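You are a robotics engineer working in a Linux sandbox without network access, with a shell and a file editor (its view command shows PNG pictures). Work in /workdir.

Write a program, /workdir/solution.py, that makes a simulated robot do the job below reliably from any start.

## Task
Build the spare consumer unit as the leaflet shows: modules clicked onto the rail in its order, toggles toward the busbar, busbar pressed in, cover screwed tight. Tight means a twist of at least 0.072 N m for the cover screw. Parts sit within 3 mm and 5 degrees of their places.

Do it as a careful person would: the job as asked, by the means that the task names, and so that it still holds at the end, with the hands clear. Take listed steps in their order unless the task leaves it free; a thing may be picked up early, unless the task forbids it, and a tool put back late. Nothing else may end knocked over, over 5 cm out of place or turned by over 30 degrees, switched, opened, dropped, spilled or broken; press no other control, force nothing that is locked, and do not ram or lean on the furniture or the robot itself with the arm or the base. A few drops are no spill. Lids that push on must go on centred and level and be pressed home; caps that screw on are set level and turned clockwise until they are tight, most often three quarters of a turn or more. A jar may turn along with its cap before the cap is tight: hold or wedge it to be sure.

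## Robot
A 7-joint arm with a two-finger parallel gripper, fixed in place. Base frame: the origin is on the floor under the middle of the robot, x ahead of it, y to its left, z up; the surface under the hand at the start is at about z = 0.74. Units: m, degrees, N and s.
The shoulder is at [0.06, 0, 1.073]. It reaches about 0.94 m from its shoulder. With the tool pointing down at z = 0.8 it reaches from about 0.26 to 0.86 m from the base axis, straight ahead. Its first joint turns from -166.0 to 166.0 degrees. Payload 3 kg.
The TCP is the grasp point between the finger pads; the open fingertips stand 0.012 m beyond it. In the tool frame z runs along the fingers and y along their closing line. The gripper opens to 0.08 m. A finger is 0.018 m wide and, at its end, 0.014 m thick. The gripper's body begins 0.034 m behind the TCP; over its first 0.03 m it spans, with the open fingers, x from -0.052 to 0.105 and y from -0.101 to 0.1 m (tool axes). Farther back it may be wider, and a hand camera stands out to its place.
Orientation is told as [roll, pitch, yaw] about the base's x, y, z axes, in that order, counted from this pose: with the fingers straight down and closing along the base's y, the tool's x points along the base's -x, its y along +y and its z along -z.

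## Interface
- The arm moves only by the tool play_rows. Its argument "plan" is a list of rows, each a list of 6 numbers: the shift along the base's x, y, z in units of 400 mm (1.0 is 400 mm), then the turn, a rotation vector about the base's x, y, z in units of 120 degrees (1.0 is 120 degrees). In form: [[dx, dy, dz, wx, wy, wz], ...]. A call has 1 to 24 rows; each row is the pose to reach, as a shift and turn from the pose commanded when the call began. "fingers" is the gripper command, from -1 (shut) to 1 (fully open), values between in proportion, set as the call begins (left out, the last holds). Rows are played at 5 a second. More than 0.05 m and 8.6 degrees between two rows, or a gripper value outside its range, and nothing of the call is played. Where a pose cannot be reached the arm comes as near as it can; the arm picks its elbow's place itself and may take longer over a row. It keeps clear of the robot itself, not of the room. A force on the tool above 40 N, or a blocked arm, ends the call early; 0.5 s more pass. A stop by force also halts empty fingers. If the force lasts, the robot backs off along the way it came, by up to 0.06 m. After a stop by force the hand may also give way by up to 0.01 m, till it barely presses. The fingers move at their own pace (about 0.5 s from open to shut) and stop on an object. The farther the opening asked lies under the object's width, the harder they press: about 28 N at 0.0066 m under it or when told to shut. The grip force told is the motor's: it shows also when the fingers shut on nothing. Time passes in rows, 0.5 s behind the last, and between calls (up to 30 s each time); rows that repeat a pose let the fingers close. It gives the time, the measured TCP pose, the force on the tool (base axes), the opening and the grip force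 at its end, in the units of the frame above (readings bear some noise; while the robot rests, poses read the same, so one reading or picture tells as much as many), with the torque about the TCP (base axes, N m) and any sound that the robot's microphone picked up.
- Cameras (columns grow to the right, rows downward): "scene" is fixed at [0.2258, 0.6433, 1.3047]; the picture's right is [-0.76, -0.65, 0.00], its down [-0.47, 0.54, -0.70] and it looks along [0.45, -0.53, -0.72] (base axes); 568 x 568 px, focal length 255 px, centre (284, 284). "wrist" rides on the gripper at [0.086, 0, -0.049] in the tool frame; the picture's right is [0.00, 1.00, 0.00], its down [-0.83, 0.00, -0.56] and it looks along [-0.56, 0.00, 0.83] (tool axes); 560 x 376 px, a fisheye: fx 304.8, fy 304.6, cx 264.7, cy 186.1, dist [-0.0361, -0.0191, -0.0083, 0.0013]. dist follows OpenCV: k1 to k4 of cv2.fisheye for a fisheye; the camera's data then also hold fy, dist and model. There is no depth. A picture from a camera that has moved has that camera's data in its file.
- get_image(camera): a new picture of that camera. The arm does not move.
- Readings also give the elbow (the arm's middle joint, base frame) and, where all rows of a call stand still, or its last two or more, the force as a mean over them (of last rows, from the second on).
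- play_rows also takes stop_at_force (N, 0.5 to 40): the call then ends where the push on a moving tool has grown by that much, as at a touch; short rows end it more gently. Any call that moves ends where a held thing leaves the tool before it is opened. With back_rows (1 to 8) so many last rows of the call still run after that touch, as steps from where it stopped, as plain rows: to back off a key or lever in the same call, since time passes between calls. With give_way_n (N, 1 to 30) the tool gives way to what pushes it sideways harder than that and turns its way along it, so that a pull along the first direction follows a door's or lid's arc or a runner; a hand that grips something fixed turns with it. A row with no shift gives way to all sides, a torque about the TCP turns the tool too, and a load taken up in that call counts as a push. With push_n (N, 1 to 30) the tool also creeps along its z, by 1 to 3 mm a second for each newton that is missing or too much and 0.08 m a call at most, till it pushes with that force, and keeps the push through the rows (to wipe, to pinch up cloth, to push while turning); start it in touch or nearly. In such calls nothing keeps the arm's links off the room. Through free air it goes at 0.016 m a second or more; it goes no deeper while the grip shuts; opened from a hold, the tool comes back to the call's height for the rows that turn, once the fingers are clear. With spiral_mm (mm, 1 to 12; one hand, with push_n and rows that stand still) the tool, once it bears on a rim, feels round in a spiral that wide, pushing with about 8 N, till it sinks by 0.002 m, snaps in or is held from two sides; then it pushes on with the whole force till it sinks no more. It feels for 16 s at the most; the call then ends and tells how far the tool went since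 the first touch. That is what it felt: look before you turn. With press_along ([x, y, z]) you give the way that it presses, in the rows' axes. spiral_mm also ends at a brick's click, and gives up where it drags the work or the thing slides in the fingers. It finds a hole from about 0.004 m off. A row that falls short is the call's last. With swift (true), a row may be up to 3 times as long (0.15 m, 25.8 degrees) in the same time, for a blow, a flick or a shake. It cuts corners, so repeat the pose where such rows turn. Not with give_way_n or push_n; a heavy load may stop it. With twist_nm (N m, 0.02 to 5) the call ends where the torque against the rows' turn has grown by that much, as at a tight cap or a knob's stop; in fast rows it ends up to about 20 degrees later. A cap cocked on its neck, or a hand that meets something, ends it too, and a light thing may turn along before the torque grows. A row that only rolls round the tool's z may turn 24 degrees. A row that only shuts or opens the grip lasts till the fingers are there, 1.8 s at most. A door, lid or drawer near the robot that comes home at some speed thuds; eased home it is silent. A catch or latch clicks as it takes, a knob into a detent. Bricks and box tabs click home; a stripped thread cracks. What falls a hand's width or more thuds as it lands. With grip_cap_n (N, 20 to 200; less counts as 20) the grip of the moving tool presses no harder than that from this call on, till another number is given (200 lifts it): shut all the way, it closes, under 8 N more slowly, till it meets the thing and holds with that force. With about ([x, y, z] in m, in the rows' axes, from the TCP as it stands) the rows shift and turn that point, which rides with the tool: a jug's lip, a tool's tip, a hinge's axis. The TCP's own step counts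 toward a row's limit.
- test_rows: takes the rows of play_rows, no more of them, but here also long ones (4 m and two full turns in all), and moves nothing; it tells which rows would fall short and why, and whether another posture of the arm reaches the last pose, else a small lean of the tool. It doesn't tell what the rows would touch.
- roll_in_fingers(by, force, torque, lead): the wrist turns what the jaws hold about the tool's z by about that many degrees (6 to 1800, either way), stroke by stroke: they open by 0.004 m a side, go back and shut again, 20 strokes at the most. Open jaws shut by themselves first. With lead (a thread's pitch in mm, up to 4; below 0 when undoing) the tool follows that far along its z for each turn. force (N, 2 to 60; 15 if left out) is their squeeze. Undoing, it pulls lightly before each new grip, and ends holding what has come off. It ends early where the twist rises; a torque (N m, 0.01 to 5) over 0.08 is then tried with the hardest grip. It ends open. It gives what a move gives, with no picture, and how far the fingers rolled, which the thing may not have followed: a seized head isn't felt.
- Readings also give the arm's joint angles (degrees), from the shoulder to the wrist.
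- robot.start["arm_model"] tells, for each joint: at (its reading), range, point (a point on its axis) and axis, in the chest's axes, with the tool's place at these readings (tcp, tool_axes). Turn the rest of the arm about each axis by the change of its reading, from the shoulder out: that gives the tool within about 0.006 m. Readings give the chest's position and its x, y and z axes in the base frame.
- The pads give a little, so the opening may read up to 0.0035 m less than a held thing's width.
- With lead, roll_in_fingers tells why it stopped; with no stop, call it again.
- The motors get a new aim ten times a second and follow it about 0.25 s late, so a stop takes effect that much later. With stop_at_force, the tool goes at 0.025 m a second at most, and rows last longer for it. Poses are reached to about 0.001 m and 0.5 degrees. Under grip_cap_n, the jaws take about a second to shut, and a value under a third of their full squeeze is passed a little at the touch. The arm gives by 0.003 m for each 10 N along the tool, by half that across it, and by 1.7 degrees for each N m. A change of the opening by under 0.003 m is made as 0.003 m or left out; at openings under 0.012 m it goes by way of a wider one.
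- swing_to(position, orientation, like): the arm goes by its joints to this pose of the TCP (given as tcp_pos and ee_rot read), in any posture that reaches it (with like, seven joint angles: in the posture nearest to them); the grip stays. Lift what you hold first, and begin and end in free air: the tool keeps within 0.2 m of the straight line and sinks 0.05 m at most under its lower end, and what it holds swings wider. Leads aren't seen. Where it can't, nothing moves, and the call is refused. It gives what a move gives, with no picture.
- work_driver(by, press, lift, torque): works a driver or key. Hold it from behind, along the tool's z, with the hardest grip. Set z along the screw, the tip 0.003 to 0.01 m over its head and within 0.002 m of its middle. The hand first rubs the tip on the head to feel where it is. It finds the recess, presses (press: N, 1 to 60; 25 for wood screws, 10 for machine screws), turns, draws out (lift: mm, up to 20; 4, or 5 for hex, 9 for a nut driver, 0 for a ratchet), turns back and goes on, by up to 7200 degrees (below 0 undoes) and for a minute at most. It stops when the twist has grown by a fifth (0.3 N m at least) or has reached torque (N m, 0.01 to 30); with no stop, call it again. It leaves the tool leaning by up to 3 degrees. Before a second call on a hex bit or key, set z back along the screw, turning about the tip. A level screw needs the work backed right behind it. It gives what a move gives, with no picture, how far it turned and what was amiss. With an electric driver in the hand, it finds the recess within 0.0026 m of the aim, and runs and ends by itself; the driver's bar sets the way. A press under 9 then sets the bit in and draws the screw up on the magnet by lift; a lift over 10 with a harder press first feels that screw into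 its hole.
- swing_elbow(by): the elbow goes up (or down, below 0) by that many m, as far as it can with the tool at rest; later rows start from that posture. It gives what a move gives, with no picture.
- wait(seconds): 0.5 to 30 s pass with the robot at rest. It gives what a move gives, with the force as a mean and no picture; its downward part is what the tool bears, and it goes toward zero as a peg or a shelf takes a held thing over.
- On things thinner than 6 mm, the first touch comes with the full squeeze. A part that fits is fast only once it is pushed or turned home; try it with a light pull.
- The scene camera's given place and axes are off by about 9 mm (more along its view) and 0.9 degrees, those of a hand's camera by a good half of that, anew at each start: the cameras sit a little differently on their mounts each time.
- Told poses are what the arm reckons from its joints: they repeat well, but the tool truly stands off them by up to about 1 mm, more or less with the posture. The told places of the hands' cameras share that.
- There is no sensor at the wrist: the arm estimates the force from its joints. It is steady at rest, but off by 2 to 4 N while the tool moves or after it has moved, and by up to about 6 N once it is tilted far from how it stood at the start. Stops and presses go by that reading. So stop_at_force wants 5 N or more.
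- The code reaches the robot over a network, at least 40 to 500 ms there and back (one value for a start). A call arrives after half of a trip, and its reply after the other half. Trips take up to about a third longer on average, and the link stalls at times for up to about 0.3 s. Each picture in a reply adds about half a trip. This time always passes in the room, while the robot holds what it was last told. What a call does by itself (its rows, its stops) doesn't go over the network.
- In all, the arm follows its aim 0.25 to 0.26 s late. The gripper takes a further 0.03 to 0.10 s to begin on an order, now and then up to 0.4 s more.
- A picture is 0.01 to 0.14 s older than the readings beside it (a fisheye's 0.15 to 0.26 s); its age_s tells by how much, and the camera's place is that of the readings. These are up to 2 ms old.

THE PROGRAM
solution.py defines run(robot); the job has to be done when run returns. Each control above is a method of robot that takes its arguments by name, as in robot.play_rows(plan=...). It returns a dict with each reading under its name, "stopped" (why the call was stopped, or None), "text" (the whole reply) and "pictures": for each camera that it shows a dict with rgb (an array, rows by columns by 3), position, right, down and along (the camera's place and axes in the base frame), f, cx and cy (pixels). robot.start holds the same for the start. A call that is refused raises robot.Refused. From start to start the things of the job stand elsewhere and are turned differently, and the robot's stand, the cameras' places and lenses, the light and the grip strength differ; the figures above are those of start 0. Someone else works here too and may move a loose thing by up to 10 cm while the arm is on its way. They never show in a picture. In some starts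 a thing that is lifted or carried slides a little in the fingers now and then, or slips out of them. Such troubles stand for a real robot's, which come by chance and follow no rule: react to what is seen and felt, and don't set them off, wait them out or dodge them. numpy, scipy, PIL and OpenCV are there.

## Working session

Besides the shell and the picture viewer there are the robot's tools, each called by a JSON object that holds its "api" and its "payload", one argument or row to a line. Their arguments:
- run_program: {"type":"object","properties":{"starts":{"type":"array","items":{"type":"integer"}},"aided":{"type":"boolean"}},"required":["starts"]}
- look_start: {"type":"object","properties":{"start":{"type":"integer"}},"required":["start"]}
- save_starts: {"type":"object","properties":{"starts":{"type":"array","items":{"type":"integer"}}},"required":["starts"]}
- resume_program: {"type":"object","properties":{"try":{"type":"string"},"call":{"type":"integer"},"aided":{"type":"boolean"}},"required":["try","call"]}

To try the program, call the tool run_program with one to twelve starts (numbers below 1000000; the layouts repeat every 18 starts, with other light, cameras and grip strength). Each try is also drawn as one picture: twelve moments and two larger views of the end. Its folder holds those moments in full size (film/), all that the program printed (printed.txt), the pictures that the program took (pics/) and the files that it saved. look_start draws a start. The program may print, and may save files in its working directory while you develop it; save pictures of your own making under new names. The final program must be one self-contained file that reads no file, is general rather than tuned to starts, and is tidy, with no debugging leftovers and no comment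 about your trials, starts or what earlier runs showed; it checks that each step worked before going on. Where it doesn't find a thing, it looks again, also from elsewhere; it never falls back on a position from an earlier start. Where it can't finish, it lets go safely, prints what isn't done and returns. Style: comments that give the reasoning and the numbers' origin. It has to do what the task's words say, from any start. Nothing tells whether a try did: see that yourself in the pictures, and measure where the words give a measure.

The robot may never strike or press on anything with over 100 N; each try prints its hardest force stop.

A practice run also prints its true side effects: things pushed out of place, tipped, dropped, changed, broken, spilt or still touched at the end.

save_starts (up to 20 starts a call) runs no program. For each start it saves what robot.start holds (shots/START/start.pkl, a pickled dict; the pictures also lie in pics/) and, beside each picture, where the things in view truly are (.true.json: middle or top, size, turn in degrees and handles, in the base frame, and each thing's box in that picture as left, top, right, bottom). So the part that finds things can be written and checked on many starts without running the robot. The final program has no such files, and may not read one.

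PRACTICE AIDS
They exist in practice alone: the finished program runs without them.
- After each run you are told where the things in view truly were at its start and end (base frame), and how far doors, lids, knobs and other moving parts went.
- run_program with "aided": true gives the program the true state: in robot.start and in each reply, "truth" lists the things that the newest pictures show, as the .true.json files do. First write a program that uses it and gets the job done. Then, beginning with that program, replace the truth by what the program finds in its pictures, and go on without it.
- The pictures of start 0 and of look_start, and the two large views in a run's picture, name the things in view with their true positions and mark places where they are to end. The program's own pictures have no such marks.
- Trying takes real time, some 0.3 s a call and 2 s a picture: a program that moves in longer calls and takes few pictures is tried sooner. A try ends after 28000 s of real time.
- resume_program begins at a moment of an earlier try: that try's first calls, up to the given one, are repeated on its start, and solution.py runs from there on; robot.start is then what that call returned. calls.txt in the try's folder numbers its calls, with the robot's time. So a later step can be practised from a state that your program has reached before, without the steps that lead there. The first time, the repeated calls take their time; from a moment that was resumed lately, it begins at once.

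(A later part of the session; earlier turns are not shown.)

```bash
cd /workdir && for s in 40 42 46 51 64 67; do echo == $s; W=170 ./lg 041_start$s 0 4000 "^xx" | grep -E "TROUBLE|pop|gone|take False|peck|DONE return|\]   tip" | grep -v "mount_next\|travel TR\|set_screw TR\|insert TR\|tighten TR"; done
```

```text
== 40
[870s v90] take False w 0.0399
[1078s v108]   peck [0.5 0.5] (3.6, 1.5, 0.7)
[1188s v119] take TROUBLE the fingers missed the screw
[1324s v138]   peck [ 0.5 -0.5] (3.6, 1.5, 0.7)
[1402s v143]   tip 0.21 [  0.3  -0.3 174.6]
[1677s v144]   tip 0.23 [ -0.3   0.  174.7]
[1962s v145] DONE return (-106.1,-290.3,11.8) up[-0.0, 1.0, 0.05] yaw178.4 home (-115.0,-295.0,10.8) up[0.0, 1.0, 0.05] yaw179.5
== 42
[152s v28] move TROUBLE stopped in row 7: the held thing left the tool; the commanded pose is now the measured one
[152s v28] mount_module TROUBLE stopped in row 7: the held thing left the tool; the commanded pose is now the measured one
[172s v33] gone ['red breaker']
[514s v65]     ! heard: snap, pop F [-7.7  0.  18.4] w 0.0448 q 
[670s v83] take False w 0.0396
[837s v102] take TROUBLE the screw has moved
[972s v121]   peck [0. 0.] (3.6, 1.5, 0.7)
[1074s v133]   peck [0. 0.] (3.6, 1.5, 0.7)
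[1103s v133]   peck [ 0.4 -1.1] (2.1, 1.1, 0.5)
[1170s v138]   tip 0.37 [  2.4  -0.9 178.6]
[1271s v139]   tip 0.36 [  1.2  -0.6 182.2]
[1408s v140]   tip 0.33 [  0.3  -0.3 183.6]
[1474s v141]   tip 0.36 [ -0.3  -3.6 187.7]
[1474s v141] gauge TROUBLE the driver has slid in the fingers
[1563s v146]   tip 0.37 [  1.2  -1.5 175.6]
[1680s v147]   tip 0.35 [  0.3  -0.6 179.7]
[1777s v148] DONE return (-111.4,-294.7,11.8) up[-0.0, 1.0, 0.05] yaw179.3 home (-114.4,-294.9,11.5) up[0.0, 1.0, 0.08] yaw-179.9
== 46
[532s v65]     ! heard: snap, pop F [-2.6 -3.6 18.8] w 0.0449 q 
[606s v73]     ! heard: pop, pop F [ 0.5 -0.5 -1.3] w 0.0445 q [-5.4, 37.6, 34.9, 111.8, -32.6, 40.8, -40.5]
[641s v76] move TROUBLE stopped in row 4: the held thing left the tool; the commanded pose is now the measured one
[641s v76] take TROUBLE stopped in row 4: the held thing left the tool; the commanded pose is now the measured one
[815s v98] take False w 0.0168
[853s v100]   peck [-0.   0.7] (3.6, 1.5, 0.7)
[894s v106] take TROUBLE the screw has moved
[1009s v125]   peck [0. 0.] (3.6, 1.5, 0.7)
[1078s v130]   tip 0.36 [  0.    0.  175.4]
[1127s v131]   tip 0.33 [ -0.9  -0.3 178.1]
[1346s v132]   tip 0.31 [ -1.8   0.  177.9]
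[1361s v133]   tip 0.29 [ -2.1   0.  181.9]
[1626s v133] move TROUBLE stopped in row 9: the held thing left the tool; the commanded pose is now the measured one
[1626s v133] put_back TROUBLE stopped in row 9: the held thing left the tool; the commanded pose is now the measured one
[1626s v133] return_driver TROUBLE stopped in row 9: the held thing left the tool; the commanded pose is now the measured one
[1765s v145] DONE return (-111.2,-294.7,11.8) up[0.0, 1.0, 0.05] yaw179.1 home (-114.5,-294.4,12.0) up[-0.0, 1.0, 0.05] yaw179.8
== 51
[358s v42] lower_to TROUBLE the fingers met something on their way to the safety switch
[358s v42] take TROUBLE the fingers met something on their way to the safety switch
[437s v49] move TROUBLE stopped in row 22: the held thing left the tool; the commanded pose is now the measured one
[951s v96] take False w 0.0398
[1162s v114]   peck [0. 0.] (3.6, 1.5, 0.7)
[1181s v114]   peck [-0.8 -0.6] (2.1, 1.1, 0.5)
[1312s v126]   peck [-0.2  0.7] (3.6, 1.5, 0.7)
[1388s v131]   tip 0.31 [  0.6   0.3 180.1]
[1541s v132]   tip 0.31 [ -0.3   0.  184.6]
[1541s v132] gauge TROUBLE the driver has slid in the fingers
[1645s v137]   tip 0.31 [  0.3   0.3 175.1]
[1682s v138]   tip 0.29 [ -1.2  -0.3 179.8]
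[1789s v139]   tip 0.27 [ -2.7   0.  179.8]
[1806s v140]   tip 0.3 [ -3.   -0.3 184.6]
[1806s v140] gauge TROUBLE the driver has slid in the fingers
[1944s v148]   tip 0.3 [ -0.3   0.  175.2]
[1982s v149]   tip 0.31 [ -1.8   0.3 177.8]
[2133s v150]   tip 0.29 [ -2.4   0.  179.9]
[2290s v151] DONE return (-97.9,-294.8,11.8) up[0.0, 1.0, 0.05] yaw-169.6 home (-114.3,-294.5,10.3) up[0.0, 1.0, 0.09] yaw-180.0
== 64
[450s v55]     ! heard: snap, pop F [-4.2 -3.1 16.6] w 0.0448 q 
[489s v59]     ! heard: snap, pop F [-2.2 -2.2 16.5] w 0.0448 q 
[704s v81] take False w 0.04
[899s v99]   peck [0. 0.] (3.6, 1.5, 0.7)
[993s v108]   peck [0. 0.] (3.6, 1.5, 0.7)
[1064s v113]   tip 0.34 [ -0.6   0.  175.2]
[1330s v114]   tip 0.29 [ -1.2   0.3 175. ]
[1346s v115]   tip 0.27 [ -1.2   0.3 175.1]
[1592s v116] DONE return (-112.1,-296.8,11.8) up[-0.0, 1.0, 0.05] yaw178.6 home (-114.6,-295.0,11.8) up[0.0, 1.0, 0.05] yaw179.7
== 67
[443s v55]     ! heard: pop, pop F [0.6 2.9 1.5] w 0.0447 q [49.4, 42.6, 14.3, 94.1, -13.1, 45.1, -65.1]
[494s v59]     ! heard: pop F [0.6 2.6 1.9] w 0.0447 q [50.2, 44.6, 15.2, 93.0, -15.5, 44.0, -63.4]
[738s v82]   peck [-0.5  0.5] (3.6, 1.5, 0.7)
[837s v94]   peck [0. 0.] (3.6, 1.5, 0.7)
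[903s v99]   tip 0.37 [ -0.6  -0.6 176.2]
[1146s v100]   tip 0.35 [ -2.4   0.  176.1]
[1386s v101] DONE return (-112.5,-295.4,11.8) up[0.0, 1.0, 0.05] yaw178.6 home (-114.6,-294.9,11.5) up[-0.0, 1.0, 0.07] yaw179.8
```

```bash
cd /workdir; ls; wc -l src/*.py; ls runs | tail -10
```

```text
build.sh
data
dev
lg
o
pics
runs
shots
solution.py
src
src_034
src_036
src_038
src_040
src_old1
start0
   319 src/a_geom.py
   192 src/b_arm.py
   266 src/c_sight.py
   440 src/d_find.py
   423 src/e_plan.py
   360 src/f_bench.py
   260 src/g_hand.py
   184 src/h_driver.py
   278 src/i_job.py
    11 src/j_run.py
  2733 total
040_start34
040_start39
040_start62
041_start40
041_start42
041_start46
041_start48
041_start51
041_start64
041_start67
```

```bash
cd /workdir; cat src/f_bench.py
```

```text
# ---------------------------------------------------------------------------- the bench

# The leaflet's row from right to left, which is also the order of its steps: name, units
# of width, and the paints of nose and toggle.
ROW = [("main switch", 2, "white", "red"), ("safety switch", 2, "grey", "black"),
       ("green breaker", 1, "green", "black"), ("red breaker", 1, "red", "black"),
       *[("blue breaker", 1, "blue", "black")] * 2, *[("yellow breaker", 1, "yellow", "black")] * 2,
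       ("blank module", 1, "black", None)]

# Views that cover the board and the bench beside it, from sides that see between the
# modules: x and y of the target, distance, heading and dip.
SURVEY = [(-0.08, -0.36, 0.3, 0, 80), (-0.1, -0.18, 0.3, 0, 85), (-0.12, 0, 0.28, 0, 85),
          (-0.1, 0.16, 0.28, 0, 85), (-0.04, 0.3, 0.3, 0, 80), (-0.02, 0.38, 0.3, 40, 70),
          (0.03, 0.27, 0.27, 90, 65), (-0.16, 0.05, 0.25, 90, 70), (-0.16, -0.2, 0.25, -70, 70),
          (0.1, -0.3, 0.25, -70, 80), (0.16, -0.07, 0.35, 0, 50)]
BENCH_ENDS = [(x, 0.48 * side, 0.3, 50 * side, 70) for side in BOTH for x in (-0.12, 0.08)]
# And views of one spot, with x and y counted from it.
AROUND = [(-0.05, 0, 0.28, 0, 78), (0, -0.06, 0.28, -60, 78), (0.04, 0, 0.28, 0, 78), (0, 0.06, 0.28, 70, 78),
          (0, 0, 0.25, 30, 55)]


class Bench:
    """What is known of the things on the bench, and the looking that finds it out."""

    def __init__(self, arm):
        self.arm, self.mount = arm, Mount()
        picture = arm.robot.start["pictures"]["wrist"]
        self.camera = inverse(arm.pose) @ View(picture, arm.pose, arm.opening, self.mount).told
        self.base, self.board = Thing("base", BASE), Thing("board", BOARD)
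        self.leaflet = Thing("leaflet", LEAFLET)
        self.modules, edge = [], -5.5 * PITCH
        for name, units, nose, toggle in ROW:
            shape = module_shape(units, nose, toggle)
            self.modules.append(Part(name, shape, shift(0, edge + units * PITCH / 2, SEAT), module_grips(shape)))
            edge += units * PITCH
        self.busbar = Part("busbar", BUSBAR, shift(-0.0355, PITCH / 2, 0.0418), busbar_grips(), spins=(0, 180))
        self.cover = Part("cover", COVER, shift(z=POST_TOP - 0.0337), cover_grips())
        # A screw is let go with its tip 5 mm into the cover.
        self.screws = [Part("cover screw", SCREW, shift(0, side * POST_Y, PLATE + 0.013), screw_grips(), range(0, 360, 5))
                       for side in BOTH]
        self.driver = Part("screwdriver", DRIVER, pose(CORNER + 0.012 * Y) @ turn(X, -57), driver_grips(), (0, 180))
        self.stack = [*self.modules, self.busbar, self.cover]  # in the order of the leaflet's steps
        # Large and coloured things first: each that is found rules out guesses for the rest.
        self.loose = [self.cover, self.driver, *self.modules[2:8], *self.modules[:2], self.modules[8], self.busbar]
        self.held, self.in_hand = None, None

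    def things(self, *but):
        """All that has a known place outside the hand."""
        return [t for t in (self.base, self.board, self.leaflet, *self.loose, *self.screws)
                if t.pose is not None and t is not self.held and t not in but]

    @property
    def frame(self):
        return self.board.pose if self.board.pose is not None else self.base.pose

    @property
    def heading(self):
        return bearing(self.frame[:3, 0])

    @property
    def grounds(self):
        """What a screw may lie on, besides the bench."""
        return [self.board] + [self.cover] * self.cover.mounted

    def at(self, x=0.0, y=0.0, z=0.0):
        """A point of the board frame."""
        return carry(self.frame, (x, y, z))

    def in_base(self, part):
        """Whether a part lies in or on the base."""
        points = carry(inverse(self.base.pose) @ part.pose, part.shape.skin)
        return (np.abs(points[:, :2]) < BASE.high[:2]).all(1).mean() > 0.05

    def cloud(self):
        """Points on all that rides on the tool."""
        load = [carry(self.in_hand, self.held.shape.skin[::2])] if self.held else []
        return np.vstack([HAND, fingers(self.arm.opening), *load])

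    def travel(self, goal, spare=0.0):
        """Goes to a pose by the lowest route that is clear and within reach. Low, because
        a thing that slips from the fingers should not fall far."""
        arm = self.arm
        if self.frame is None:
            return arm.move(*arm.route(goal, 0), step=0.045)
        relief, cloud = Relief(self.things(), self.frame), self.cloud()
        # What has not been found yet may stand as high as a module on its end.
        lowest = 0.12 if any(part.pose is None for part in self.loose) else 0.06
        # Only a goal near the gap in the last joint's range may be reached from either side.
        ways = (False, True)[:1 + (abs(arm.joints.roll_for(goal) - arm.joints.limits[6].mean()) > 150)]
        if abs(arm.reply["joint angles"][2]) > 50:  # the elbow has swung out
            arm.lift_elbow()
        heights = self.frame[2, 3] + lowest + np.array([0, 3, 6, 9, 13, 18, 25]) / 100
        for drawn_in, other_way, height in itertools.product((False, True), ways, heights):
            route = arm.route(goal, height, other_way, drawn_in)
            across = [route[0]] + [m for a, b in zip(route, route[1:-1]) for m in arm.line(a, b, 0.02)]
            if relief.clearance(across, cloud, 8).min() > 0.012 + spare and arm.reaches(route):
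                return arm.move(*route, step=0.03 if self.held else 0.045)
        raise NoWay("the arm has no clear way there")

    def snap(self):
        picture = self.arm.listen(self.arm.robot.get_image(camera="wrist"))["pictures"]["wrist"]
        return View(picture, self.arm.pose, self.arm.opening, self.mount)

    def tool_to_see(self, target, distance, yaw, dip):
        """The tool's pose from which the camera looks at the target along a heading,
        dipped by so many degrees under the horizontal."""
        own_dip = np.degrees(np.arcsin(self.camera[2, 2]))
        tool = tool_pose((0, 0, 0), yaw, dip - own_dip)
        camera = tool @ self.camera
        return pose(target - distance * camera[:3, 2] - camera[:3, 3]) @ tool

    def look(self, target, distance, yaw, dip, unhidden=False):
        """A picture from as near to the asked side as the arm has room and reaches with ease,
        and if so asked, from where nothing hides the target."""
        wishes = sorted(itertools.product((0, -15, 15, -30, 30, -50, 50, -75, 75, -110, 110, -145, 145),
                                          (0, -8, -16, -24, -32), (0, 30, 70)),
                        key=lambda w: abs(w[0]) + 2 * abs(w[1]) + w[2])
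        tools = np.array([self.tool_to_see(target, distance + far * MM, yaw + a, max(40, dip + b))
                          for a, b, far in wishes])
        if self.frame is None:
            ease = self.arm.joints.solve(tools)[1]
        else:
            relief = Relief(self.things(), self.frame)
            ease = np.where(relief.clearance(tools, self.cloud(), 15) > 0.015,
                            arm_ease(self.arm.joints, relief, tools), -1)
        if unhidden:
            sight = Relief(self.things(*self.screws), self.frame).clearance(
                tools @ self.camera, np.outer(np.arange(0.02, distance - 0.012, 0.003), Z), 4)
            ease = np.where(sight > 0, ease, np.minimum(ease, 2))
        for _ in range(4):
            best = np.argmax(np.minimum(ease, 10))
            if ease[best] < 2:
                break
            try:
                self.travel(tools[best])
                return self.snap()
            except NoWay:
                ease[[abs(a - wishes[best][0]) < 25 for a, _, _ in wishes]] = -1
        raise NoWay("the arm has no room to look")

    def find_board(self):
        """Looks down from high up, first where the hand stands and then further round."""
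        ahead = bearing(self.arm.pose[:3, 3])
        for swing in (0, 35, -35, -70, 70, -105, 105):
            azimuth = np.clip(ahead + swing, -120, 120)
            base = find_base(self.look(carry(turn(Z, azimuth), (0.6, 0, 0.75)), 0.42, azimuth, 72))
            if base:
                self.base.pose = base.pose
                return
        raise Trouble("the unit's base is nowhere to be seen")

    def calibrate(self):
        """The base is fixed, so views of it from all round tell both where it is and how
        the camera sits: turning the hand shows the offset across the tool, tilting it the
        offset along the tool. Each view differs little enough from the last to be matched."""
        sightings = []
        for yaw, dip, distance in ((0, 80, 0.27), (0, 48, 0.24), (45, 66, 0.24), (90, 56, 0.22),
                                   (100, 88, 0.24), (150, 80, 0.25), (-60, 60, 0.24)):
            view = self.look(self.at(z=0.02), distance, self.heading + yaw, dip)
            # First the base alone is laid into the new picture; its edges found there
            # are then within the joint fit's reach.
            seen = self.base.placed(self.frame)
            slide(seen, [view], (), grid(0.012, 0.001, *view.pose[:3, :2].T))
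            fit([seen], [view], reaches=(5, 4, 3, 2, 1.5))
            sightings.append((view, inverse(view.pose) @ seen.pose))
            self._solve_mount(sightings)
        views = [view for view, _ in sightings]
        if fit([self.base], views, reaches=(2, 1.5, 1.5), give=LEVEL, mount=self.mount) < 0.5:
            raise Trouble("the pictures of the base don't agree")
        # The base's lit faces tell how the camera renders white.
        whites = np.vstack([view.sample(view.rgb, view.project(points[paints == "white"]))
                            for view in views for points, paints in [view.faces(self.base, ())]])
        whites = whites[whites.max(1) < 248]
        self.mount.white = np.median(whites / whites[:, 1:2], 0) * np.percentile(whites[:, 1], 80)
        return views

    def _solve_mount(self, sightings):
        corners = np.array(list(itertools.product(*zip(BASE.low, BASE.high))))

        def misses(x):
            self.mount.error = x[:6]
            self.base.pose = pose(x[6:9]) @ turn(Z, x[9])
            apart = [carry(view.pose @ seen, corners) - carry(self.frame, corners) for view, seen in sightings]
            return np.r_[np.ravel(apart) / MM, x[:6] / MOUNT_SPREAD]

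        start = np.r_[self.mount.error, self.frame[:3, 3], self.heading]
        misses(least_squares(misses, start, loss="soft_l1", x_scale="jac").x)

    def survey(self, wishes):
        views = []
        for x, y, distance, yaw, dip in wishes:
            with contextlib.suppress(NoWay):
                views.append(self.look(self.at(x, y), distance, self.heading + yaw, dip))
        return views or [self.snap()]

    def get_to_know(self):
        """Finds the board, calibrates the camera and finds all that lies about."""
        self.board.pose = None
        self.find_board()
        close = self.calibrate()
        self.board.pose = self.base.pose
        views = self.survey(SURVEY)
        # The long board fixes the heading better than the base alone can.
        fit([self.base, self.board], close + views, reaches=(5, 4, 3, 2, 1.5, 1.5), give=LEVEL, mount=self.mount)
        self.leaflet.pose = find_leaflet(views, self.things(self.leaflet), self.frame)[1]
        self.seek(views, (-0.28, 0.2, -0.52, 0.52))
        self.seek_screws(views + close, (-0.24, 0.16, -0.52, 0.52), self.screws)

    def align(self, view):
        """The base slides when it is pushed with 12 N, and the arm's reckoning is off by up to
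        1 mm with its posture. So each part is aimed at the unit as its last picture shows it."""
        shown = self.cover if self.cover.mounted else self.base
        others = self.things(shown) + ([self.held.placed(view.tool @ self.in_hand)] if self.held else [])
        fits = []
        for reach in (0, 0.015, 0.11):
            trial = shown.placed(shown.pose)
            slide(trial, [view], others, grid(reach, max(MM, reach / 50)))
            # A fit from further off has to be clearly better.
            fits.append((fit([trial], [view], others, (4, 3, 2, 1.5), RESTING) - 0.05 * len(fits), trial.pose))
            if fits[-1][0] > 0.5:
                break
        share, where = max(fits, key=lambda f: f[0])
        if share < 0.35:
            raise Trouble("the unit isn't where it was")
        moved = where @ inverse(shown.pose)
        for thing in self.things():
            if thing is self.base or getattr(thing, "mounted", False):
                thing.pose = moved @ thing.pose

    def close_ups(self, point):
        return CloseUps(point, self.grounds, self.things(*self.grounds, *self.screws))

    def examine(self, point):
        """Looks from near at a point where a screw may lie: (merit, pose, views). Two views
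        will do for one that clearly lies or stands; which way up a leaning one is takes more."""
        close, merit, where, views = self.close_ups(point), 0.0, None, []
        for yaw, dip in ((0, 82), (75, 62), (-75, 62), (130, 70)):
            with contextlib.suppress(NoWay):
                view = self.look(close.point, 0.14, bearing(point) + yaw, dip, unhidden=True)
                if close.add(view):
                    views.append(view)
                    merit, where = close.screw()
                    plain = abs(where[2, 2] - SCREW.rests[0][2, 2]) < 0.01 or abs(where[2, 2]) > 0.999
                    if merit < min(0.6, 0.25 + 0.15 * len(views)) or len(views) > 1 and merit > 0.75 and plain:
                        break
        return merit, where, views

    def seek_screws(self, views, area, screws):
        """Tries to find, by what these views show, those of the screws that have no known place."""
        for speck in find_specks(views, self.things(), Relief(self.grounds, self.frame), area):
            missing = [screw for screw in screws if screw.pose is None]
            if missing and all(np.linalg.norm(s.middle - speck) > 0.015 for s in self.screws if s.pose is not None):
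                merit, where, _ = self.examine(speck)
                if merit > missing[0].least_merit:
                    missing[0].pose = where

    def measure(self, part, views):
        """Measures a part anew that is about where it was; tells whether it is there."""
        if part.shape is SCREW:
            close = self.close_ups(part.middle)
            if not [close.add(view) for view in views][-1]:
                return True
            # The newest picture was taken in the posture that is to grip, and shares its error.
            merit, where = close.polish(close.screw()[1], (0, 1), first=-1)
            there = merit > 0.45
        else:
            trial, others = part.placed(part.pose), self.things(part)
            merit, where = measure(trial, views, others, self.frame), trial.pose
            if merit < 0.5 and not part.shape.round:  # from afar, one way of leaning looks much like another
                fits = [(0.8 * merit, where) for merit, where in rolled_fits(part, views, others, self.frame)]
                merit, where = max([(merit, where), *fits], key=lambda f: f[0])
            if part in self.modules:  # end for end, a module differs only in its toggle and its slot
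                trial = part.placed(where @ turn(Z, 180))
                merit, where = max((merit, where), (0.85 * measure(trial, views, others, self.frame), trial.pose),
                                   key=lambda f: f[0])
            there = merit > part.least_merit
        if there:
            part.pose = min(part.spun(where), key=lambda m: gap(m, part.pose)[1])
        return there

    def seek(self, views, area, spot=None):
        """Tries to find in these views whatever has no known place: in an area of the ground, and
        near a spot also on top of other things. Among so many poses, false fits reach 0.3."""
        plan = Plan(views, self.frame, area, 0.003)
        for part in self.loose:
            if part.pose is None:
                merit, where = find(part, plan, self.things())
                if merit < 0.55 and spot is not None:
                    tumbled = find_tumbled(part, views, self.things(), self.frame, spot)
                    merit, where = tumbled if tumbled[0] > max(merit, 0.33) else (merit, where)
                if merit > part.least_merit:
                    # The cover is to go on the way round that it lies.
                    backward = part is self.cover and where[:3, 0] @ self.frame[:3, 0] < 0
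                    part.pose = where @ turn(Z, 180 * backward)

    def review(self, views, but=(), wanted=None):
        """Checks the loose things that the views show well; gives those that are gone. Small
        changes are taken for the fit's error, except in the one that is wanted."""
        gone = []
        for part in self.loose:
            if part.pose is None or part.mounted or part is self.held or part in but:
                continue
            others = self.things(part)
            points = carry(part.pose, part.shape.skin[::3])
            if max(view.sees(points, others).mean() for view in views) > 0.7:
                trial = part.placed(part.pose)
                if measure(trial, views, others, self.frame) > part.least_merit:
                    if part is wanted or gap(trial.pose, part.pose)[0] > 2 * MM:
                        part.pose = trial.pose
                elif fit([part.placed(part.pose)], views, others, (3, 2, 1.5), RESTING) < 0.55:
                    gone.append(part)  # glare may spoil its paints, but not its edges
        return gone

    def search(self, part, last_seen):
        """Looks for a part that isn't where it was: round that spot first, then over the whole
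        bench, and at last from near at each piece of it."""
        def around(x, y):
            return self.survey([(x + dx, y + dy, *side) for dx, dy, *side in AROUND]), \
                (x - 0.17, x + 0.17, y - 0.17, y + 0.17), self.at(x, y)

        def sweeps(x, y):
            yield around(x, y)
            yield self.survey(SURVEY + BENCH_ENDS), (-0.26, 0.3, -0.61, 0.61), None
            pieces = itertools.product((-0.14, 0.04), (0, 0.2, -0.2, 0.42, -0.42))
            yield from itertools.starmap(around, sorted(pieces, key=lambda p: np.hypot(p[0] - x, p[1] - y)))

        part.pose = None
        for views, area, spot in sweeps(*carry(inverse(self.frame), last_seen)[:2]):
            for other in self.review(views):
                other.pose = None
            self.seek(views, area, spot)
            if part.shape is SCREW:
                self.seek_screws(views, area, [part])
            if part.pose is not None:
                return self.seek(views, area, spot)  # it may have hidden another one
        raise Lost(f"the {part.name} is nowhere to be seen")

    def locate(self, part):
        """Makes sure of a part and its neighbours in fresh views, which it gives."""
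        sought = []
        for _ in range(4):
            if part.pose is None:
                self.search(part, self.at())
            views = [self.look(part.middle, 0.23, bearing(part.middle), 72)]
            gone = self.review(views, sought, part)
            if part.shape is SCREW and not gone:
                merit, where, views = self.examine(part.middle)
                if merit > part.least_merit:
                    part.pose = where
                else:
                    gone = [part]
            if not gone:
                return views
            sought += gone
            for missed in gone:
                if missed.pose is not None:
                    self.search(missed, missed.middle)
        raise Trouble(f"the things round the {part.name} are unclear")
```

```bash
cd /workdir; cat src/i_job.py src/j_run.py; sed -n '/^def find_specks/,$p' src/d_find.py
```

```text
# ---------------------------------------------------------------------------- the job

TRIES = 8


class Job:
    """The leaflet's steps."""

    def __init__(self, hand):
        self.hand, self.bench, self.arm = hand, hand.bench, hand.arm
        self.driver, self.miscount = Screwdriver(hand), 0

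    def tool(self, x=0.0, y=0.0, z=0.0):
        """The tool's pose that holds the part so many mm off its place."""
        return self.hand.tool_for(self.bench.base.pose @ pose(np.array([x, y, z]) * MM) @ self.bench.held.place)

    def height(self):
        """How many mm over its place the held part is."""
        return (self.arm.pose[2, 3] - self.tool()[2, 3]) / MM

    def hover(self, *offset):
        """Carries the part over its place, and looks how it sits and where the unit is."""
        self.bench.travel(self.tool(*offset))
        self.bench.align(self.hand.inspect())

    def leave(self):
        """Lets go of a part that is in its place."""
        part = self.bench.held
        self.hand.let_go(self.bench.base.pose @ part.place)
        part.mounted = True

    def attempt(self, step, *arguments):
        """Tries a step until it has worked; after trouble the hand is freed and looks anew."""
        for count in range(1, TRIES + 1):
            try:
                if count > 1:
                    self.recover()
                return step(*arguments)
            except (Trouble, ValueError):  # the latter from a fit or a plan that has nothing to go on
                if count == TRIES:
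                    raise

    def recover(self):
        """Ends with empty fingers, well above the bench."""
        hand, arm = self.hand, self.arm
        if self.driver.in_use and hand.holds():
            arm.aim = arm.pose
            self.driver.withdraw(0.025)
            self.driver.put_back()
        self.driver.in_use = False
        hand.free()

    def rescue(self, screw, coming):
        """A screw that lies where the coming parts would keep the hand out is moved first."""
        hand, bench = self.hand, self.bench

        def cost(things):
            planner = Planner(self.arm.joints, screw, things, bench.frame)
            regular = planner.costs(screw.spun(screw.pose)).min()
            pinch = regular > 4 and planner.pinch()
            return min(regular, pinch.cost) if pinch else regular

        if screw.pose is None:
            try:
                bench.search(screw, bench.at())
            except Lost:  # it may come to light once more parts are gone
                return
        for _ in range(3):
            fixed = [thing for thing in bench.things() if not isinstance(thing, Part) or thing.mounted]
            later = cost(fixed + [part.placed(bench.base.pose @ part.place) for part in coming])
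            if later < 4 or later < cost(bench.things(screw)):
                return
            hand.fetch(screw, park=True)

    def clear_base(self, but=None):
        """Takes whatever lies loose in or on the base out of it."""
        for part in self.bench.loose:
            if part is not but and part.pose is not None and not part.mounted and self.bench.in_base(part):
                self.hand.fetch(part, park=True)

    def mount_next(self):
        """The first of the leaflet's steps up to the cover that isn't done."""
        bench = self.bench
        part = next(part for part in bench.stack if not part.mounted)
        self.clear_base(but=part)
        if not all(earlier.mounted for earlier in bench.stack[:bench.stack.index(part)]):
            return
        if part is bench.cover:
            for screw in bench.screws:
                self.rescue(screw, [part])
            # The cover in the hand will hide the base.
            bench.align(bench.look(bench.base.middle, 0.25, bench.heading + 45, 75))
        if self.hand.fetch(part):
            {bench.busbar: self.mount_busbar, bench.cover: self.mount_cover}.get(part, self.mount_module)(part)

    def mount_module(self, module):
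        hand, bench, arm = self.hand, self.bench, self.arm
        # Brushing a neighbour pops it off the rail. So where there is room the module comes down
        # 3 mm beside it, closes up just above the rail's end stops, and tries from the far side inward.
        later = bench.modules[bench.modules.index(module) + 1:]
        beside, first = (3, 0.4) if not later else (0, 0) if later[0].mounted else (3, 1)
        self.hover(0, beside, 80)
        arm.move(self.tool(0, beside, 78))
        if hand.feel(self.tool(0, beside, 14), step=0.005):
            raise Trouble(f"the {module.name} met something on its way to the rail")
        for x, y in ((0, 0), (0, -0.6), (-1, 0), (1, 0), (0, -1.2), (0, 0.8), (-1, -0.8), (1, -0.8), (-2, 0), (2, 0)):
            arm.settle(self.tool(x + 0.5, first + y, 13))
            hand.feel(self.tool(x + 0.5, first + y, -3), step=0.002)
            if self.height() < 3.5 and hand.press(30):
                return self.leave()
        raise Trouble(f"the {module.name} doesn't click onto the rail")

    def check_catches(self):
        """Counts by ear whether all that has clicked still holds. A module that has popped off
        is pressed on again; one that has left its place counts as loose again."""
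        bench = self.bench

        def mounted():
            return [part for part in (*bench.modules, bench.busbar) if part.mounted]

        def missing():
            return len(mounted()) - self.arm.catches - self.miscount

        if missing() > 0:
            bench.cover.mounted = False
            self.clear_base()
        if missing() > 0 and not bench.busbar.mounted:
            views = [bench.look(bench.base.middle, 0.24, bench.heading + yaw, 62) for yaw in (-30, 40)]
            bench.align(views[-1])
            for module in mounted():
                trial = module.placed(module.pose)
                merit = fit([trial], views, bench.things(module), (6, 4, 3, 2, 1.5))
                metres, degrees = gap(trial.pose, module.pose)
                if metres > 3.5 * MM or degrees > 5 or merit * colour_match(trial, views, bench.things(module)) < 0.15:
                    module.pose, module.mounted = trial.pose, False
        for module in reversed(bench.modules):
            if module.mounted and missing() > 0:
                # Clear of the toggle; the shut fingers are 18 mm wide along the rail.
                self.hand.poke(carry(module.pose, (0.009, 0, 0.068)), bench.heading + 90, 24)
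        if bench.busbar.mounted and missing() > 0:
            self.press_busbar()
        self.miscount += missing()

    def press_busbar(self):
        self.hand.poke(carry(self.bench.busbar.pose, BUSBAR.high * Z), self.bench.heading, 35)

    def mount_busbar(self, busbar):
        hand, arm = self.hand, self.arm
        self.hover(0, 0, 42)
        if hand.feel(self.tool(0, 0, 13), step=0.004):
            raise Trouble("the busbar met something on its way to the modules")
        # The prongs have 0.7 mm to spare in the modules' slot, and are 8.8 mm long.
        for x in (0, -0.8, 0.8, -1.6, 1.6, -2.4, 2.4, -3.2, 3.2):
            arm.settle(self.tool(x, 0, 12))
            hand.feel(self.tool(x, 0, -2), step=0.002)
            if self.height() < 6:
                break
        else:
            raise Trouble("the busbar's prongs don't find their slot")
        snaps = arm.heard["snap"]
        self.leave()
        self.press_busbar()
        if arm.heard["snap"] == snaps:
            busbar.mounted = False
            raise Trouble("the busbar doesn't snap in")

    def mount_cover(self, cover):
        hand, bench, arm = self.hand, self.bench, self.arm
        bench.travel(self.tool(0, 0, 58))
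        hand.inspect()
        arm.move(self.tool(0, 0, 56))
        hand.feel(self.tool(0, 0, 10), step=0.004)
        for x, y in spots(2, 2, 0.7):
            arm.settle(self.tool(x, y, max(9, self.height() + 2)))
            hand.feel(self.tool(x, y, -4), step=0.002)
            if self.height() < 3:
                hand.press(15)
                return self.leave()
        raise Trouble(f"the {cover.name} doesn't go on")

    def peck(self, about, reach, lift):
        """Pecks with the held screw round a spot (mm off its place) till it sinks in; gives where.
        Held by a corner of the fingers, it would be turned aside if it were dragged."""
        hand, arm, level = self.hand, self.arm, self.height()
        # The pads centre it, so it is the less sure along them.
        along = bearing(np.cross(self.tool()[:3, 1] @ self.bench.base.pose[:3, :3], Z))
        for spot in spots(*reach):
            x, y = about + carry(turn(Z, along), (*spot, 0))[:2]
            over, down = (self.tool(x, y, level + z) for z in (lift, -1.6))
            arm.play([shift(z=over[2, 3] - arm.aim[2, 3]) @ arm.aim] * 2 + [over] * 3 + [down] * 2)
            hand.check_hold()
            if self.height() < level - 0.8:
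                hand.feel(self.tool(x, y, -4), step=0.002)
                if self.height() < level - 2:
                    return np.array([x, y])
        raise Trouble("the screw doesn't find its hole")

    def insert(self, screw):
        """The cover's hole leaves a screw 0.5 mm, and the post's under it less."""
        hand, arm = self.hand, self.arm
        hand.fetch(screw)
        self.hover(0, 0, 50)
        arm.move(self.tool(7, 0, 13), step=0.02)
        hand.feel(self.tool(7, 0, 0), step=0.002)
        level = self.height()  # with its tip on the cover: 5 as planned
        if not 2.5 < level < 9:
            raise Trouble("the screw doesn't sit in the fingers as planned")
        spot = self.peck(np.zeros(2), (3.6, 1.5, 0.7), 2.5)
        if self.height() > level - 4.7:  # it stands on the post's rim, 3 mm down
            self.peck(spot, (2.1, 1.1, 0.5), 1.5)
        hand.rise(0.5 * MM)
        self.leave()

    def set_screw(self, screw):
        """Stands a screw in its hole, and looks that it does. It drops until its thread meets
        the post's, with the head's top 8.5 mm over the cover; tight, that is 4 mm."""
        bench = self.bench
        if not screw.mounted:
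            self.insert(screw)
        hole = carry(bench.base.pose, (0, screw.place[1, 3], PLATE))
        merit, where, _ = bench.examine(hole + 0.005 * Z)
        where, height = where if merit > screw.least_merit else None, np.inf
        # The pictures tell a screw that has fallen over, but its height only to 6 mm.
        if where is None or abs(where[2, 2]) > 0.9 and np.linalg.norm((where[:3, 3] - hole)[:2]) < 4 * MM:
            height = 0.0085 + self.hand.touch(hole + 0.0085 * Z, bench.heading + 90)
            self.hand.rise(0.04)
        screw.mounted = bool(0.0025 < height < 0.0115)
        screw.pose = pose(hole + np.clip(height, 0.004, 0.0085) * Z) if screw.mounted else where
        if not screw.mounted:
            raise Trouble("the screw doesn't stand in its hole")

    def tighten(self, screw):
        if not self.driver.in_use:
            if self.bench.driver.home is not None:  # a go that failed may have upset the screw
                self.attempt(self.set_screw, screw)
            self.driver.take()
        self.driver.tighten(screw)

    def return_driver(self):
        """Puts the driver back, and looks that it lies where it lay."""
        for _ in range(3):
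            if self.driver.in_use:
                self.driver.put_back()
            self.bench.locate(self.bench.driver)
            if self.driver.is_home():
                return
            self.driver.take()
        raise Trouble("the screwdriver doesn't stay in its place")

    def build(self):
        bench = self.bench
        self.attempt(bench.get_to_know)
        for screw in bench.screws:
            self.attempt(self.rescue, screw, bench.modules)
        for _ in range(4 * len(bench.stack)):
            if not all(part.mounted for part in bench.stack):
                self.attempt(self.mount_next)
                self.attempt(self.check_catches)
        if not bench.cover.mounted:
            raise Trouble("the parts don't stay in the unit")
        for step, screw in itertools.product((self.set_screw, self.tighten), bench.screws):
            self.attempt(step, screw)
        self.attempt(self.return_driver)

    def give_up(self):
        """Lets go in the usual way if that works, and else on whatever is under the hand."""
        for way in (self.recover, self.hand.free, self.hand.set_down_here):
                return way()
            self.arm.aim = self.arm.pose

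    def undone(self):
        bench = self.bench
        return [f"{part.name} not mounted" for part in bench.stack + bench.screws if not part.mounted] \
            + [f"{screw.name} not tight" for screw in bench.screws if screw.mounted and not screw.tight] \
            + ["screwdriver not put back"] * (bench.driver.home is not None and not self.driver.is_home())


def run(robot):
    job = Job(Hand(Bench(Arm(robot))))
    try:
        job.build()
    except Exception as error:  # whatever it was, the hand must not be left holding a part
        print(f"Gave up: {error}.")
        job.give_up()
    undone = job.undone()
    print("Not done: " + ", ".join(undone) + "." if undone else "The unit is built and both screws are tight.")
def find_specks(views, things, ground, area):
    """Spots where a screw may lie, the likeliest first: small hollows in the pictures' tone."""
    cells = level_cells(area, 1.5 * MM)
    cells[..., 2] = ground.under(cells) + 4 * MM
    points, on_cover = carry(ground.frame, cells), cells[..., 2] > COVER_TOP
    total, weights = np.zeros((2, *cells.shape[:2]), np.float32)
    for view in views:
        seen = view.sees(points.reshape(-1, 3), things).reshape(total.shape)
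        seen, pixels = cv2.erode(np.uint8(seen), disc(3)) > 0, view.project(points)
        tone = np.where(on_cover, *(view.sample(view.tone(on_white), pixels) for on_white in (True, False)))
        tone = cv2.GaussianBlur(tone, (0, 0), 0.8)
        filled = cv2.dilate(np.where(seen, tone, np.float32(-9)), disc(11))
        filled = cv2.erode(np.where(seen, filled, np.float32(9)), disc(11))
        toward = view.pose[:3, 3] - points
        weight = seen * (0.25 * toward[..., 2] / (toward ** 2).sum(-1)) ** 2
        total += weight * np.sqrt(view.paint("steel", pixels) * np.clip((filled - tone) / 0.2, 0, 1))
        weights += weight
    merit = cv2.GaussianBlur((total / (weights + 0.15)) ** 2, (0, 0), 1.5)
    specks = []
    while merit.max() > 0.25 and len(specks) < 8:
        specks.append(points[np.unravel_index(merit.argmax(), merit.shape)])
        merit[np.linalg.norm(points - specks[-1], axis=2) < 0.015] = 0
    return specks


class Patch:
    """What stands out from the ground in one picture, round a point where a screw may lie."""

    SIZE = 120  # pixels

    def __init__(self, view, point, grounds, others, on_white):
        self.view, self.corner = view, np.round(view.project(point)) - self.SIZE // 2
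        pixels = np.stack(np.meshgrid(*[np.arange(self.SIZE)] * 2), -1) + self.corner
        eye, rays = view.pose[:3, 3], view.rays(pixels).reshape(-1, 3)
        to_bench = (grounds[0].pose[2, 3] + BENCH - eye[2]) / np.minimum(rays[:, 2], -0.05)
        ranges = np.minimum.reduce([to_bench] + [ground.depth(eye, rays) for ground in grounds])
        bare = view.sees(eye + rays * (ranges[:, None] - MM), others).reshape(self.SIZE, -1)
        self.ranges, self.bare = np.float32(ranges).reshape(bare.shape), cv2.erode(np.uint8(bare), disc(5)) > 0
        # Bare: the ground shows there. Open: that ground isn't a step in front of the point.
        self.open = self.bare & (self.ranges > np.linalg.norm(point - eye) - 4 * MM)
        self.useful = self.open[48:72, 48:72].mean() > 0.4
        tone = view.sample(view.tone(on_white), pixels)
        hollow = cv2.morphologyEx(tone, cv2.MORPH_CLOSE, disc(31)) - tone
        if on_white:  # a head may be as bright as the cover, but not as smooth
            rough = cv2.morphologyEx(tone, cv2.MORPH_GRADIENT, disc(3))
            hollow = np.maximum(hollow, cv2.erode(cv2.morphologyEx(2 * rough, cv2.MORPH_CLOSE, disc(9)), disc(3)))
        self.marks = np.clip((hollow - 0.03) / 0.15, 0, 1) * self.bare

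    def silhouette(self, points, behind=np.inf):
        """The screw with its rings at these points, where it is nearer than what is behind it,
        as blurred as the picture is."""
        rings = points.reshape(4, -1, 3)
        shank = np.linspace(rings[2], rings[3], 5)
        pieces = np.array([rings[:2]] + [shank[k:k + 2] for k in range(4)]).reshape(5, -1, 3)
        ranges = np.linalg.norm(pieces - self.view.pose[:3, 3], axis=2).min(1)
        corners = np.int32((3 * (self.view.project(pieces) - self.corner) + 1) * 16)
        fine, near = np.zeros((3 * self.SIZE,) * 2, np.uint8), np.zeros((self.SIZE,) * 2, np.float32)
        for k in np.argsort(-ranges):
            hull = cv2.convexHull(corners[k])
            cv2.fillConvexPoly(fine, hull, 255, shift=4)
            cv2.fillConvexPoly(near, hull // 3, float(ranges[k]), shift=4)
        shown = cv2.resize(fine, near.shape, interpolation=cv2.INTER_AREA) * (cv2.dilate(near, disc(3)) < behind)
        return cv2.GaussianBlur(shown / np.float32(255), (0, 0), 1.2)

    def match(self, points):
        """The correlation of that silhouette with the picture."""
        shown = self.silhouette(points, self.ranges)
        near = (cv2.dilate(np.uint8(shown > 0.01), disc(5)) > 0) & self.bare
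        a, b = (m[near] - m[near].mean() for m in (shown, self.marks)) if near.any() else np.zeros((2, 1))
        return a @ b / np.sqrt((a @ a) * (b @ b + 0.02 * len(b)) + 1e-9)

    def support(self, points, shifts):
        """How much of the silhouette, and how little of its rim, is marked after each shift."""
        inside = self.silhouette(points)
        kernel = (inside - 0.5 * (cv2.dilate(inside, disc(7)) - inside))[20:-20, 20:-20]
        return self.view.sample(cv2.filter2D(self.marks - np.float32(0.35) * self.open, -1, kernel), shifts)


class CloseUps:
    """A few pictures from near of a point where a screw may lie. A screw's edges are lost
    among its glints, so its silhouette is matched to what stands out from the ground."""

    def __init__(self, point, grounds, others):
        self.grounds, self.others, self.patches, self.frame = grounds, others, [], grounds[0].pose
        self.relief = Relief(grounds, self.frame)
        level = self.relief.under(carry(inverse(self.frame), point))
        self.point, self.on_cover = np.r_[point[:2], max(point[2], self.frame[2, 3] + level + 3 * MM)], level > COVER_TOP

    def add(self, view):
        """Takes a view in if it shows the point; tells whether it does."""
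        patch = Patch(view, self.point, self.grounds, self.others, self.on_cover)
        self.patches += [patch] * bool(patch.useful)
        return patch.useful

    def merit(self, where, first=0):
        """The mean match, less for a screw that would float or be sunk by over 1 mm outside a hole."""
        points, off = carry(where, SCREW_RINGS), 0
        if (self.on_cover or where[2, 2] > 0.999) and any(
                np.linalg.norm(np.cross(hole - where[:3, 3], where[:3, 2])) < 4 * MM for hole in self.relief.holes):
            points[:, 2] = np.maximum(points[:, 2], self.frame[2, 3] + self.relief.under(carry(inverse(self.frame), points)))
        else:
            off = min(points[:, 2].min() - self.frame[2, 3] - BENCH, *(g.distance(points).min() for g in self.grounds))
        return float(np.mean([patch.match(points) for patch in self.patches[first:]])) - 0.03 * max(0, abs(off) / MM - 1)

    def guess(self, rotations, heights):
        """The best of the rotations, with the screw's middle near the point at one of the heights."""
        spots = (self.point * (1, 1, 0) + grid(0.013, 0.0007) + np.outer(heights, Z)[:, None]).reshape(-1, 3)
        shifts = [patch.view.project(spots) - patch.corner for patch in self.patches]
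        best = (-np.inf, None)
        for rotation in rotations:
            centred = rotation @ pose(-SCREW.middle)
            points = carry(centred, SCREW_RINGS) + self.point
            total = sum(patch.support(points, pixels) for patch, pixels in zip(self.patches, shifts))
            best = max(best, (total.max(), pose(spots[total.argmax()]) @ centred), key=lambda b: b[0])
        return best[1]

    def polish(self, where, free, first=0):
        """Moves a pose in those of its six ways that are free: (merit, pose)."""
        ways = np.diag([MM] * 3 + [0.1] * 3)[list(free)]

        def moved(x):
            return nudged(where, x @ ways, carry(where, SCREW.middle))

        result = minimize(lambda x: -self.merit(moved(x), first), np.zeros(len(ways)), method="Nelder-Mead",
                          options=dict(initial_simplex=np.eye(len(ways) + 1, len(ways), -1), xatol=0.05, fatol=0.002))
        return -result.fun, moved(result.x)

    def screw(self):
        """(merit, pose) of a screw that lies flat, stands on its head, leans on a step, or stands
        or leans in a hole. A true one has a merit over 0.7. Its x axis is level."""
        levels = self.frame[2, 3] + np.unique(self.relief.under(carry(inverse(self.frame), self.point) + grid(0.014, 0.002)))
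        yaws = [turn(Z, yaw) for yaw in range(0, 360, 12)]
        lying = carry(lowered(SCREW, SCREW.rests[0]), SCREW.middle)[2]
        fits = [self.polish(self.guess([yaw @ SCREW.rests[0] for yaw in yaws], levels + lying), (0, 1, 5))]
        # The rarer poses have to match clearly better.
        rare = [self.polish(self.guess([turn(X, 180)], levels - SCREW.middle[2]), (0, 1))]
        for tilts in ((20, 40, 60), (105, 125, 150)) if len(levels) > 1 else ():  # head up, tip up
            leaning = [yaw @ turn(X, tilt) for yaw in yaws[::2] for tilt in tilts]
            rare.append(self.polish(self.guess(leaning, levels[0] + np.arange(4, 16, 1.5) * MM), range(6)))
        for hole in self.relief.holes:
            if np.linalg.norm(hole - self.point) < 0.025:
                # In the block it hangs by its head. In the cover it may stand at any depth.
                for height in (8.5, 14) if self.on_cover else (4,):
                    fits.append(self.polish(pose(hole + height * MM * Z, self.frame[:3, :3]), range(2 + self.on_cover)))
                if self.on_cover:
                    leaning = [pose(hole) @ yaw @ turn(X, tilt) @ shift(z=0.014) for yaw in yaws for tilt in (15, 30, 45)]
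                    rare.append(self.polish(max(leaning, key=self.merit), range(6)))
        merit, where = max(fits + [(merit - 0.04, where) for merit, where in rare], key=lambda f: f[0])
        return merit, unrolled(where) if where[2, 2] < 0.99 else where
```

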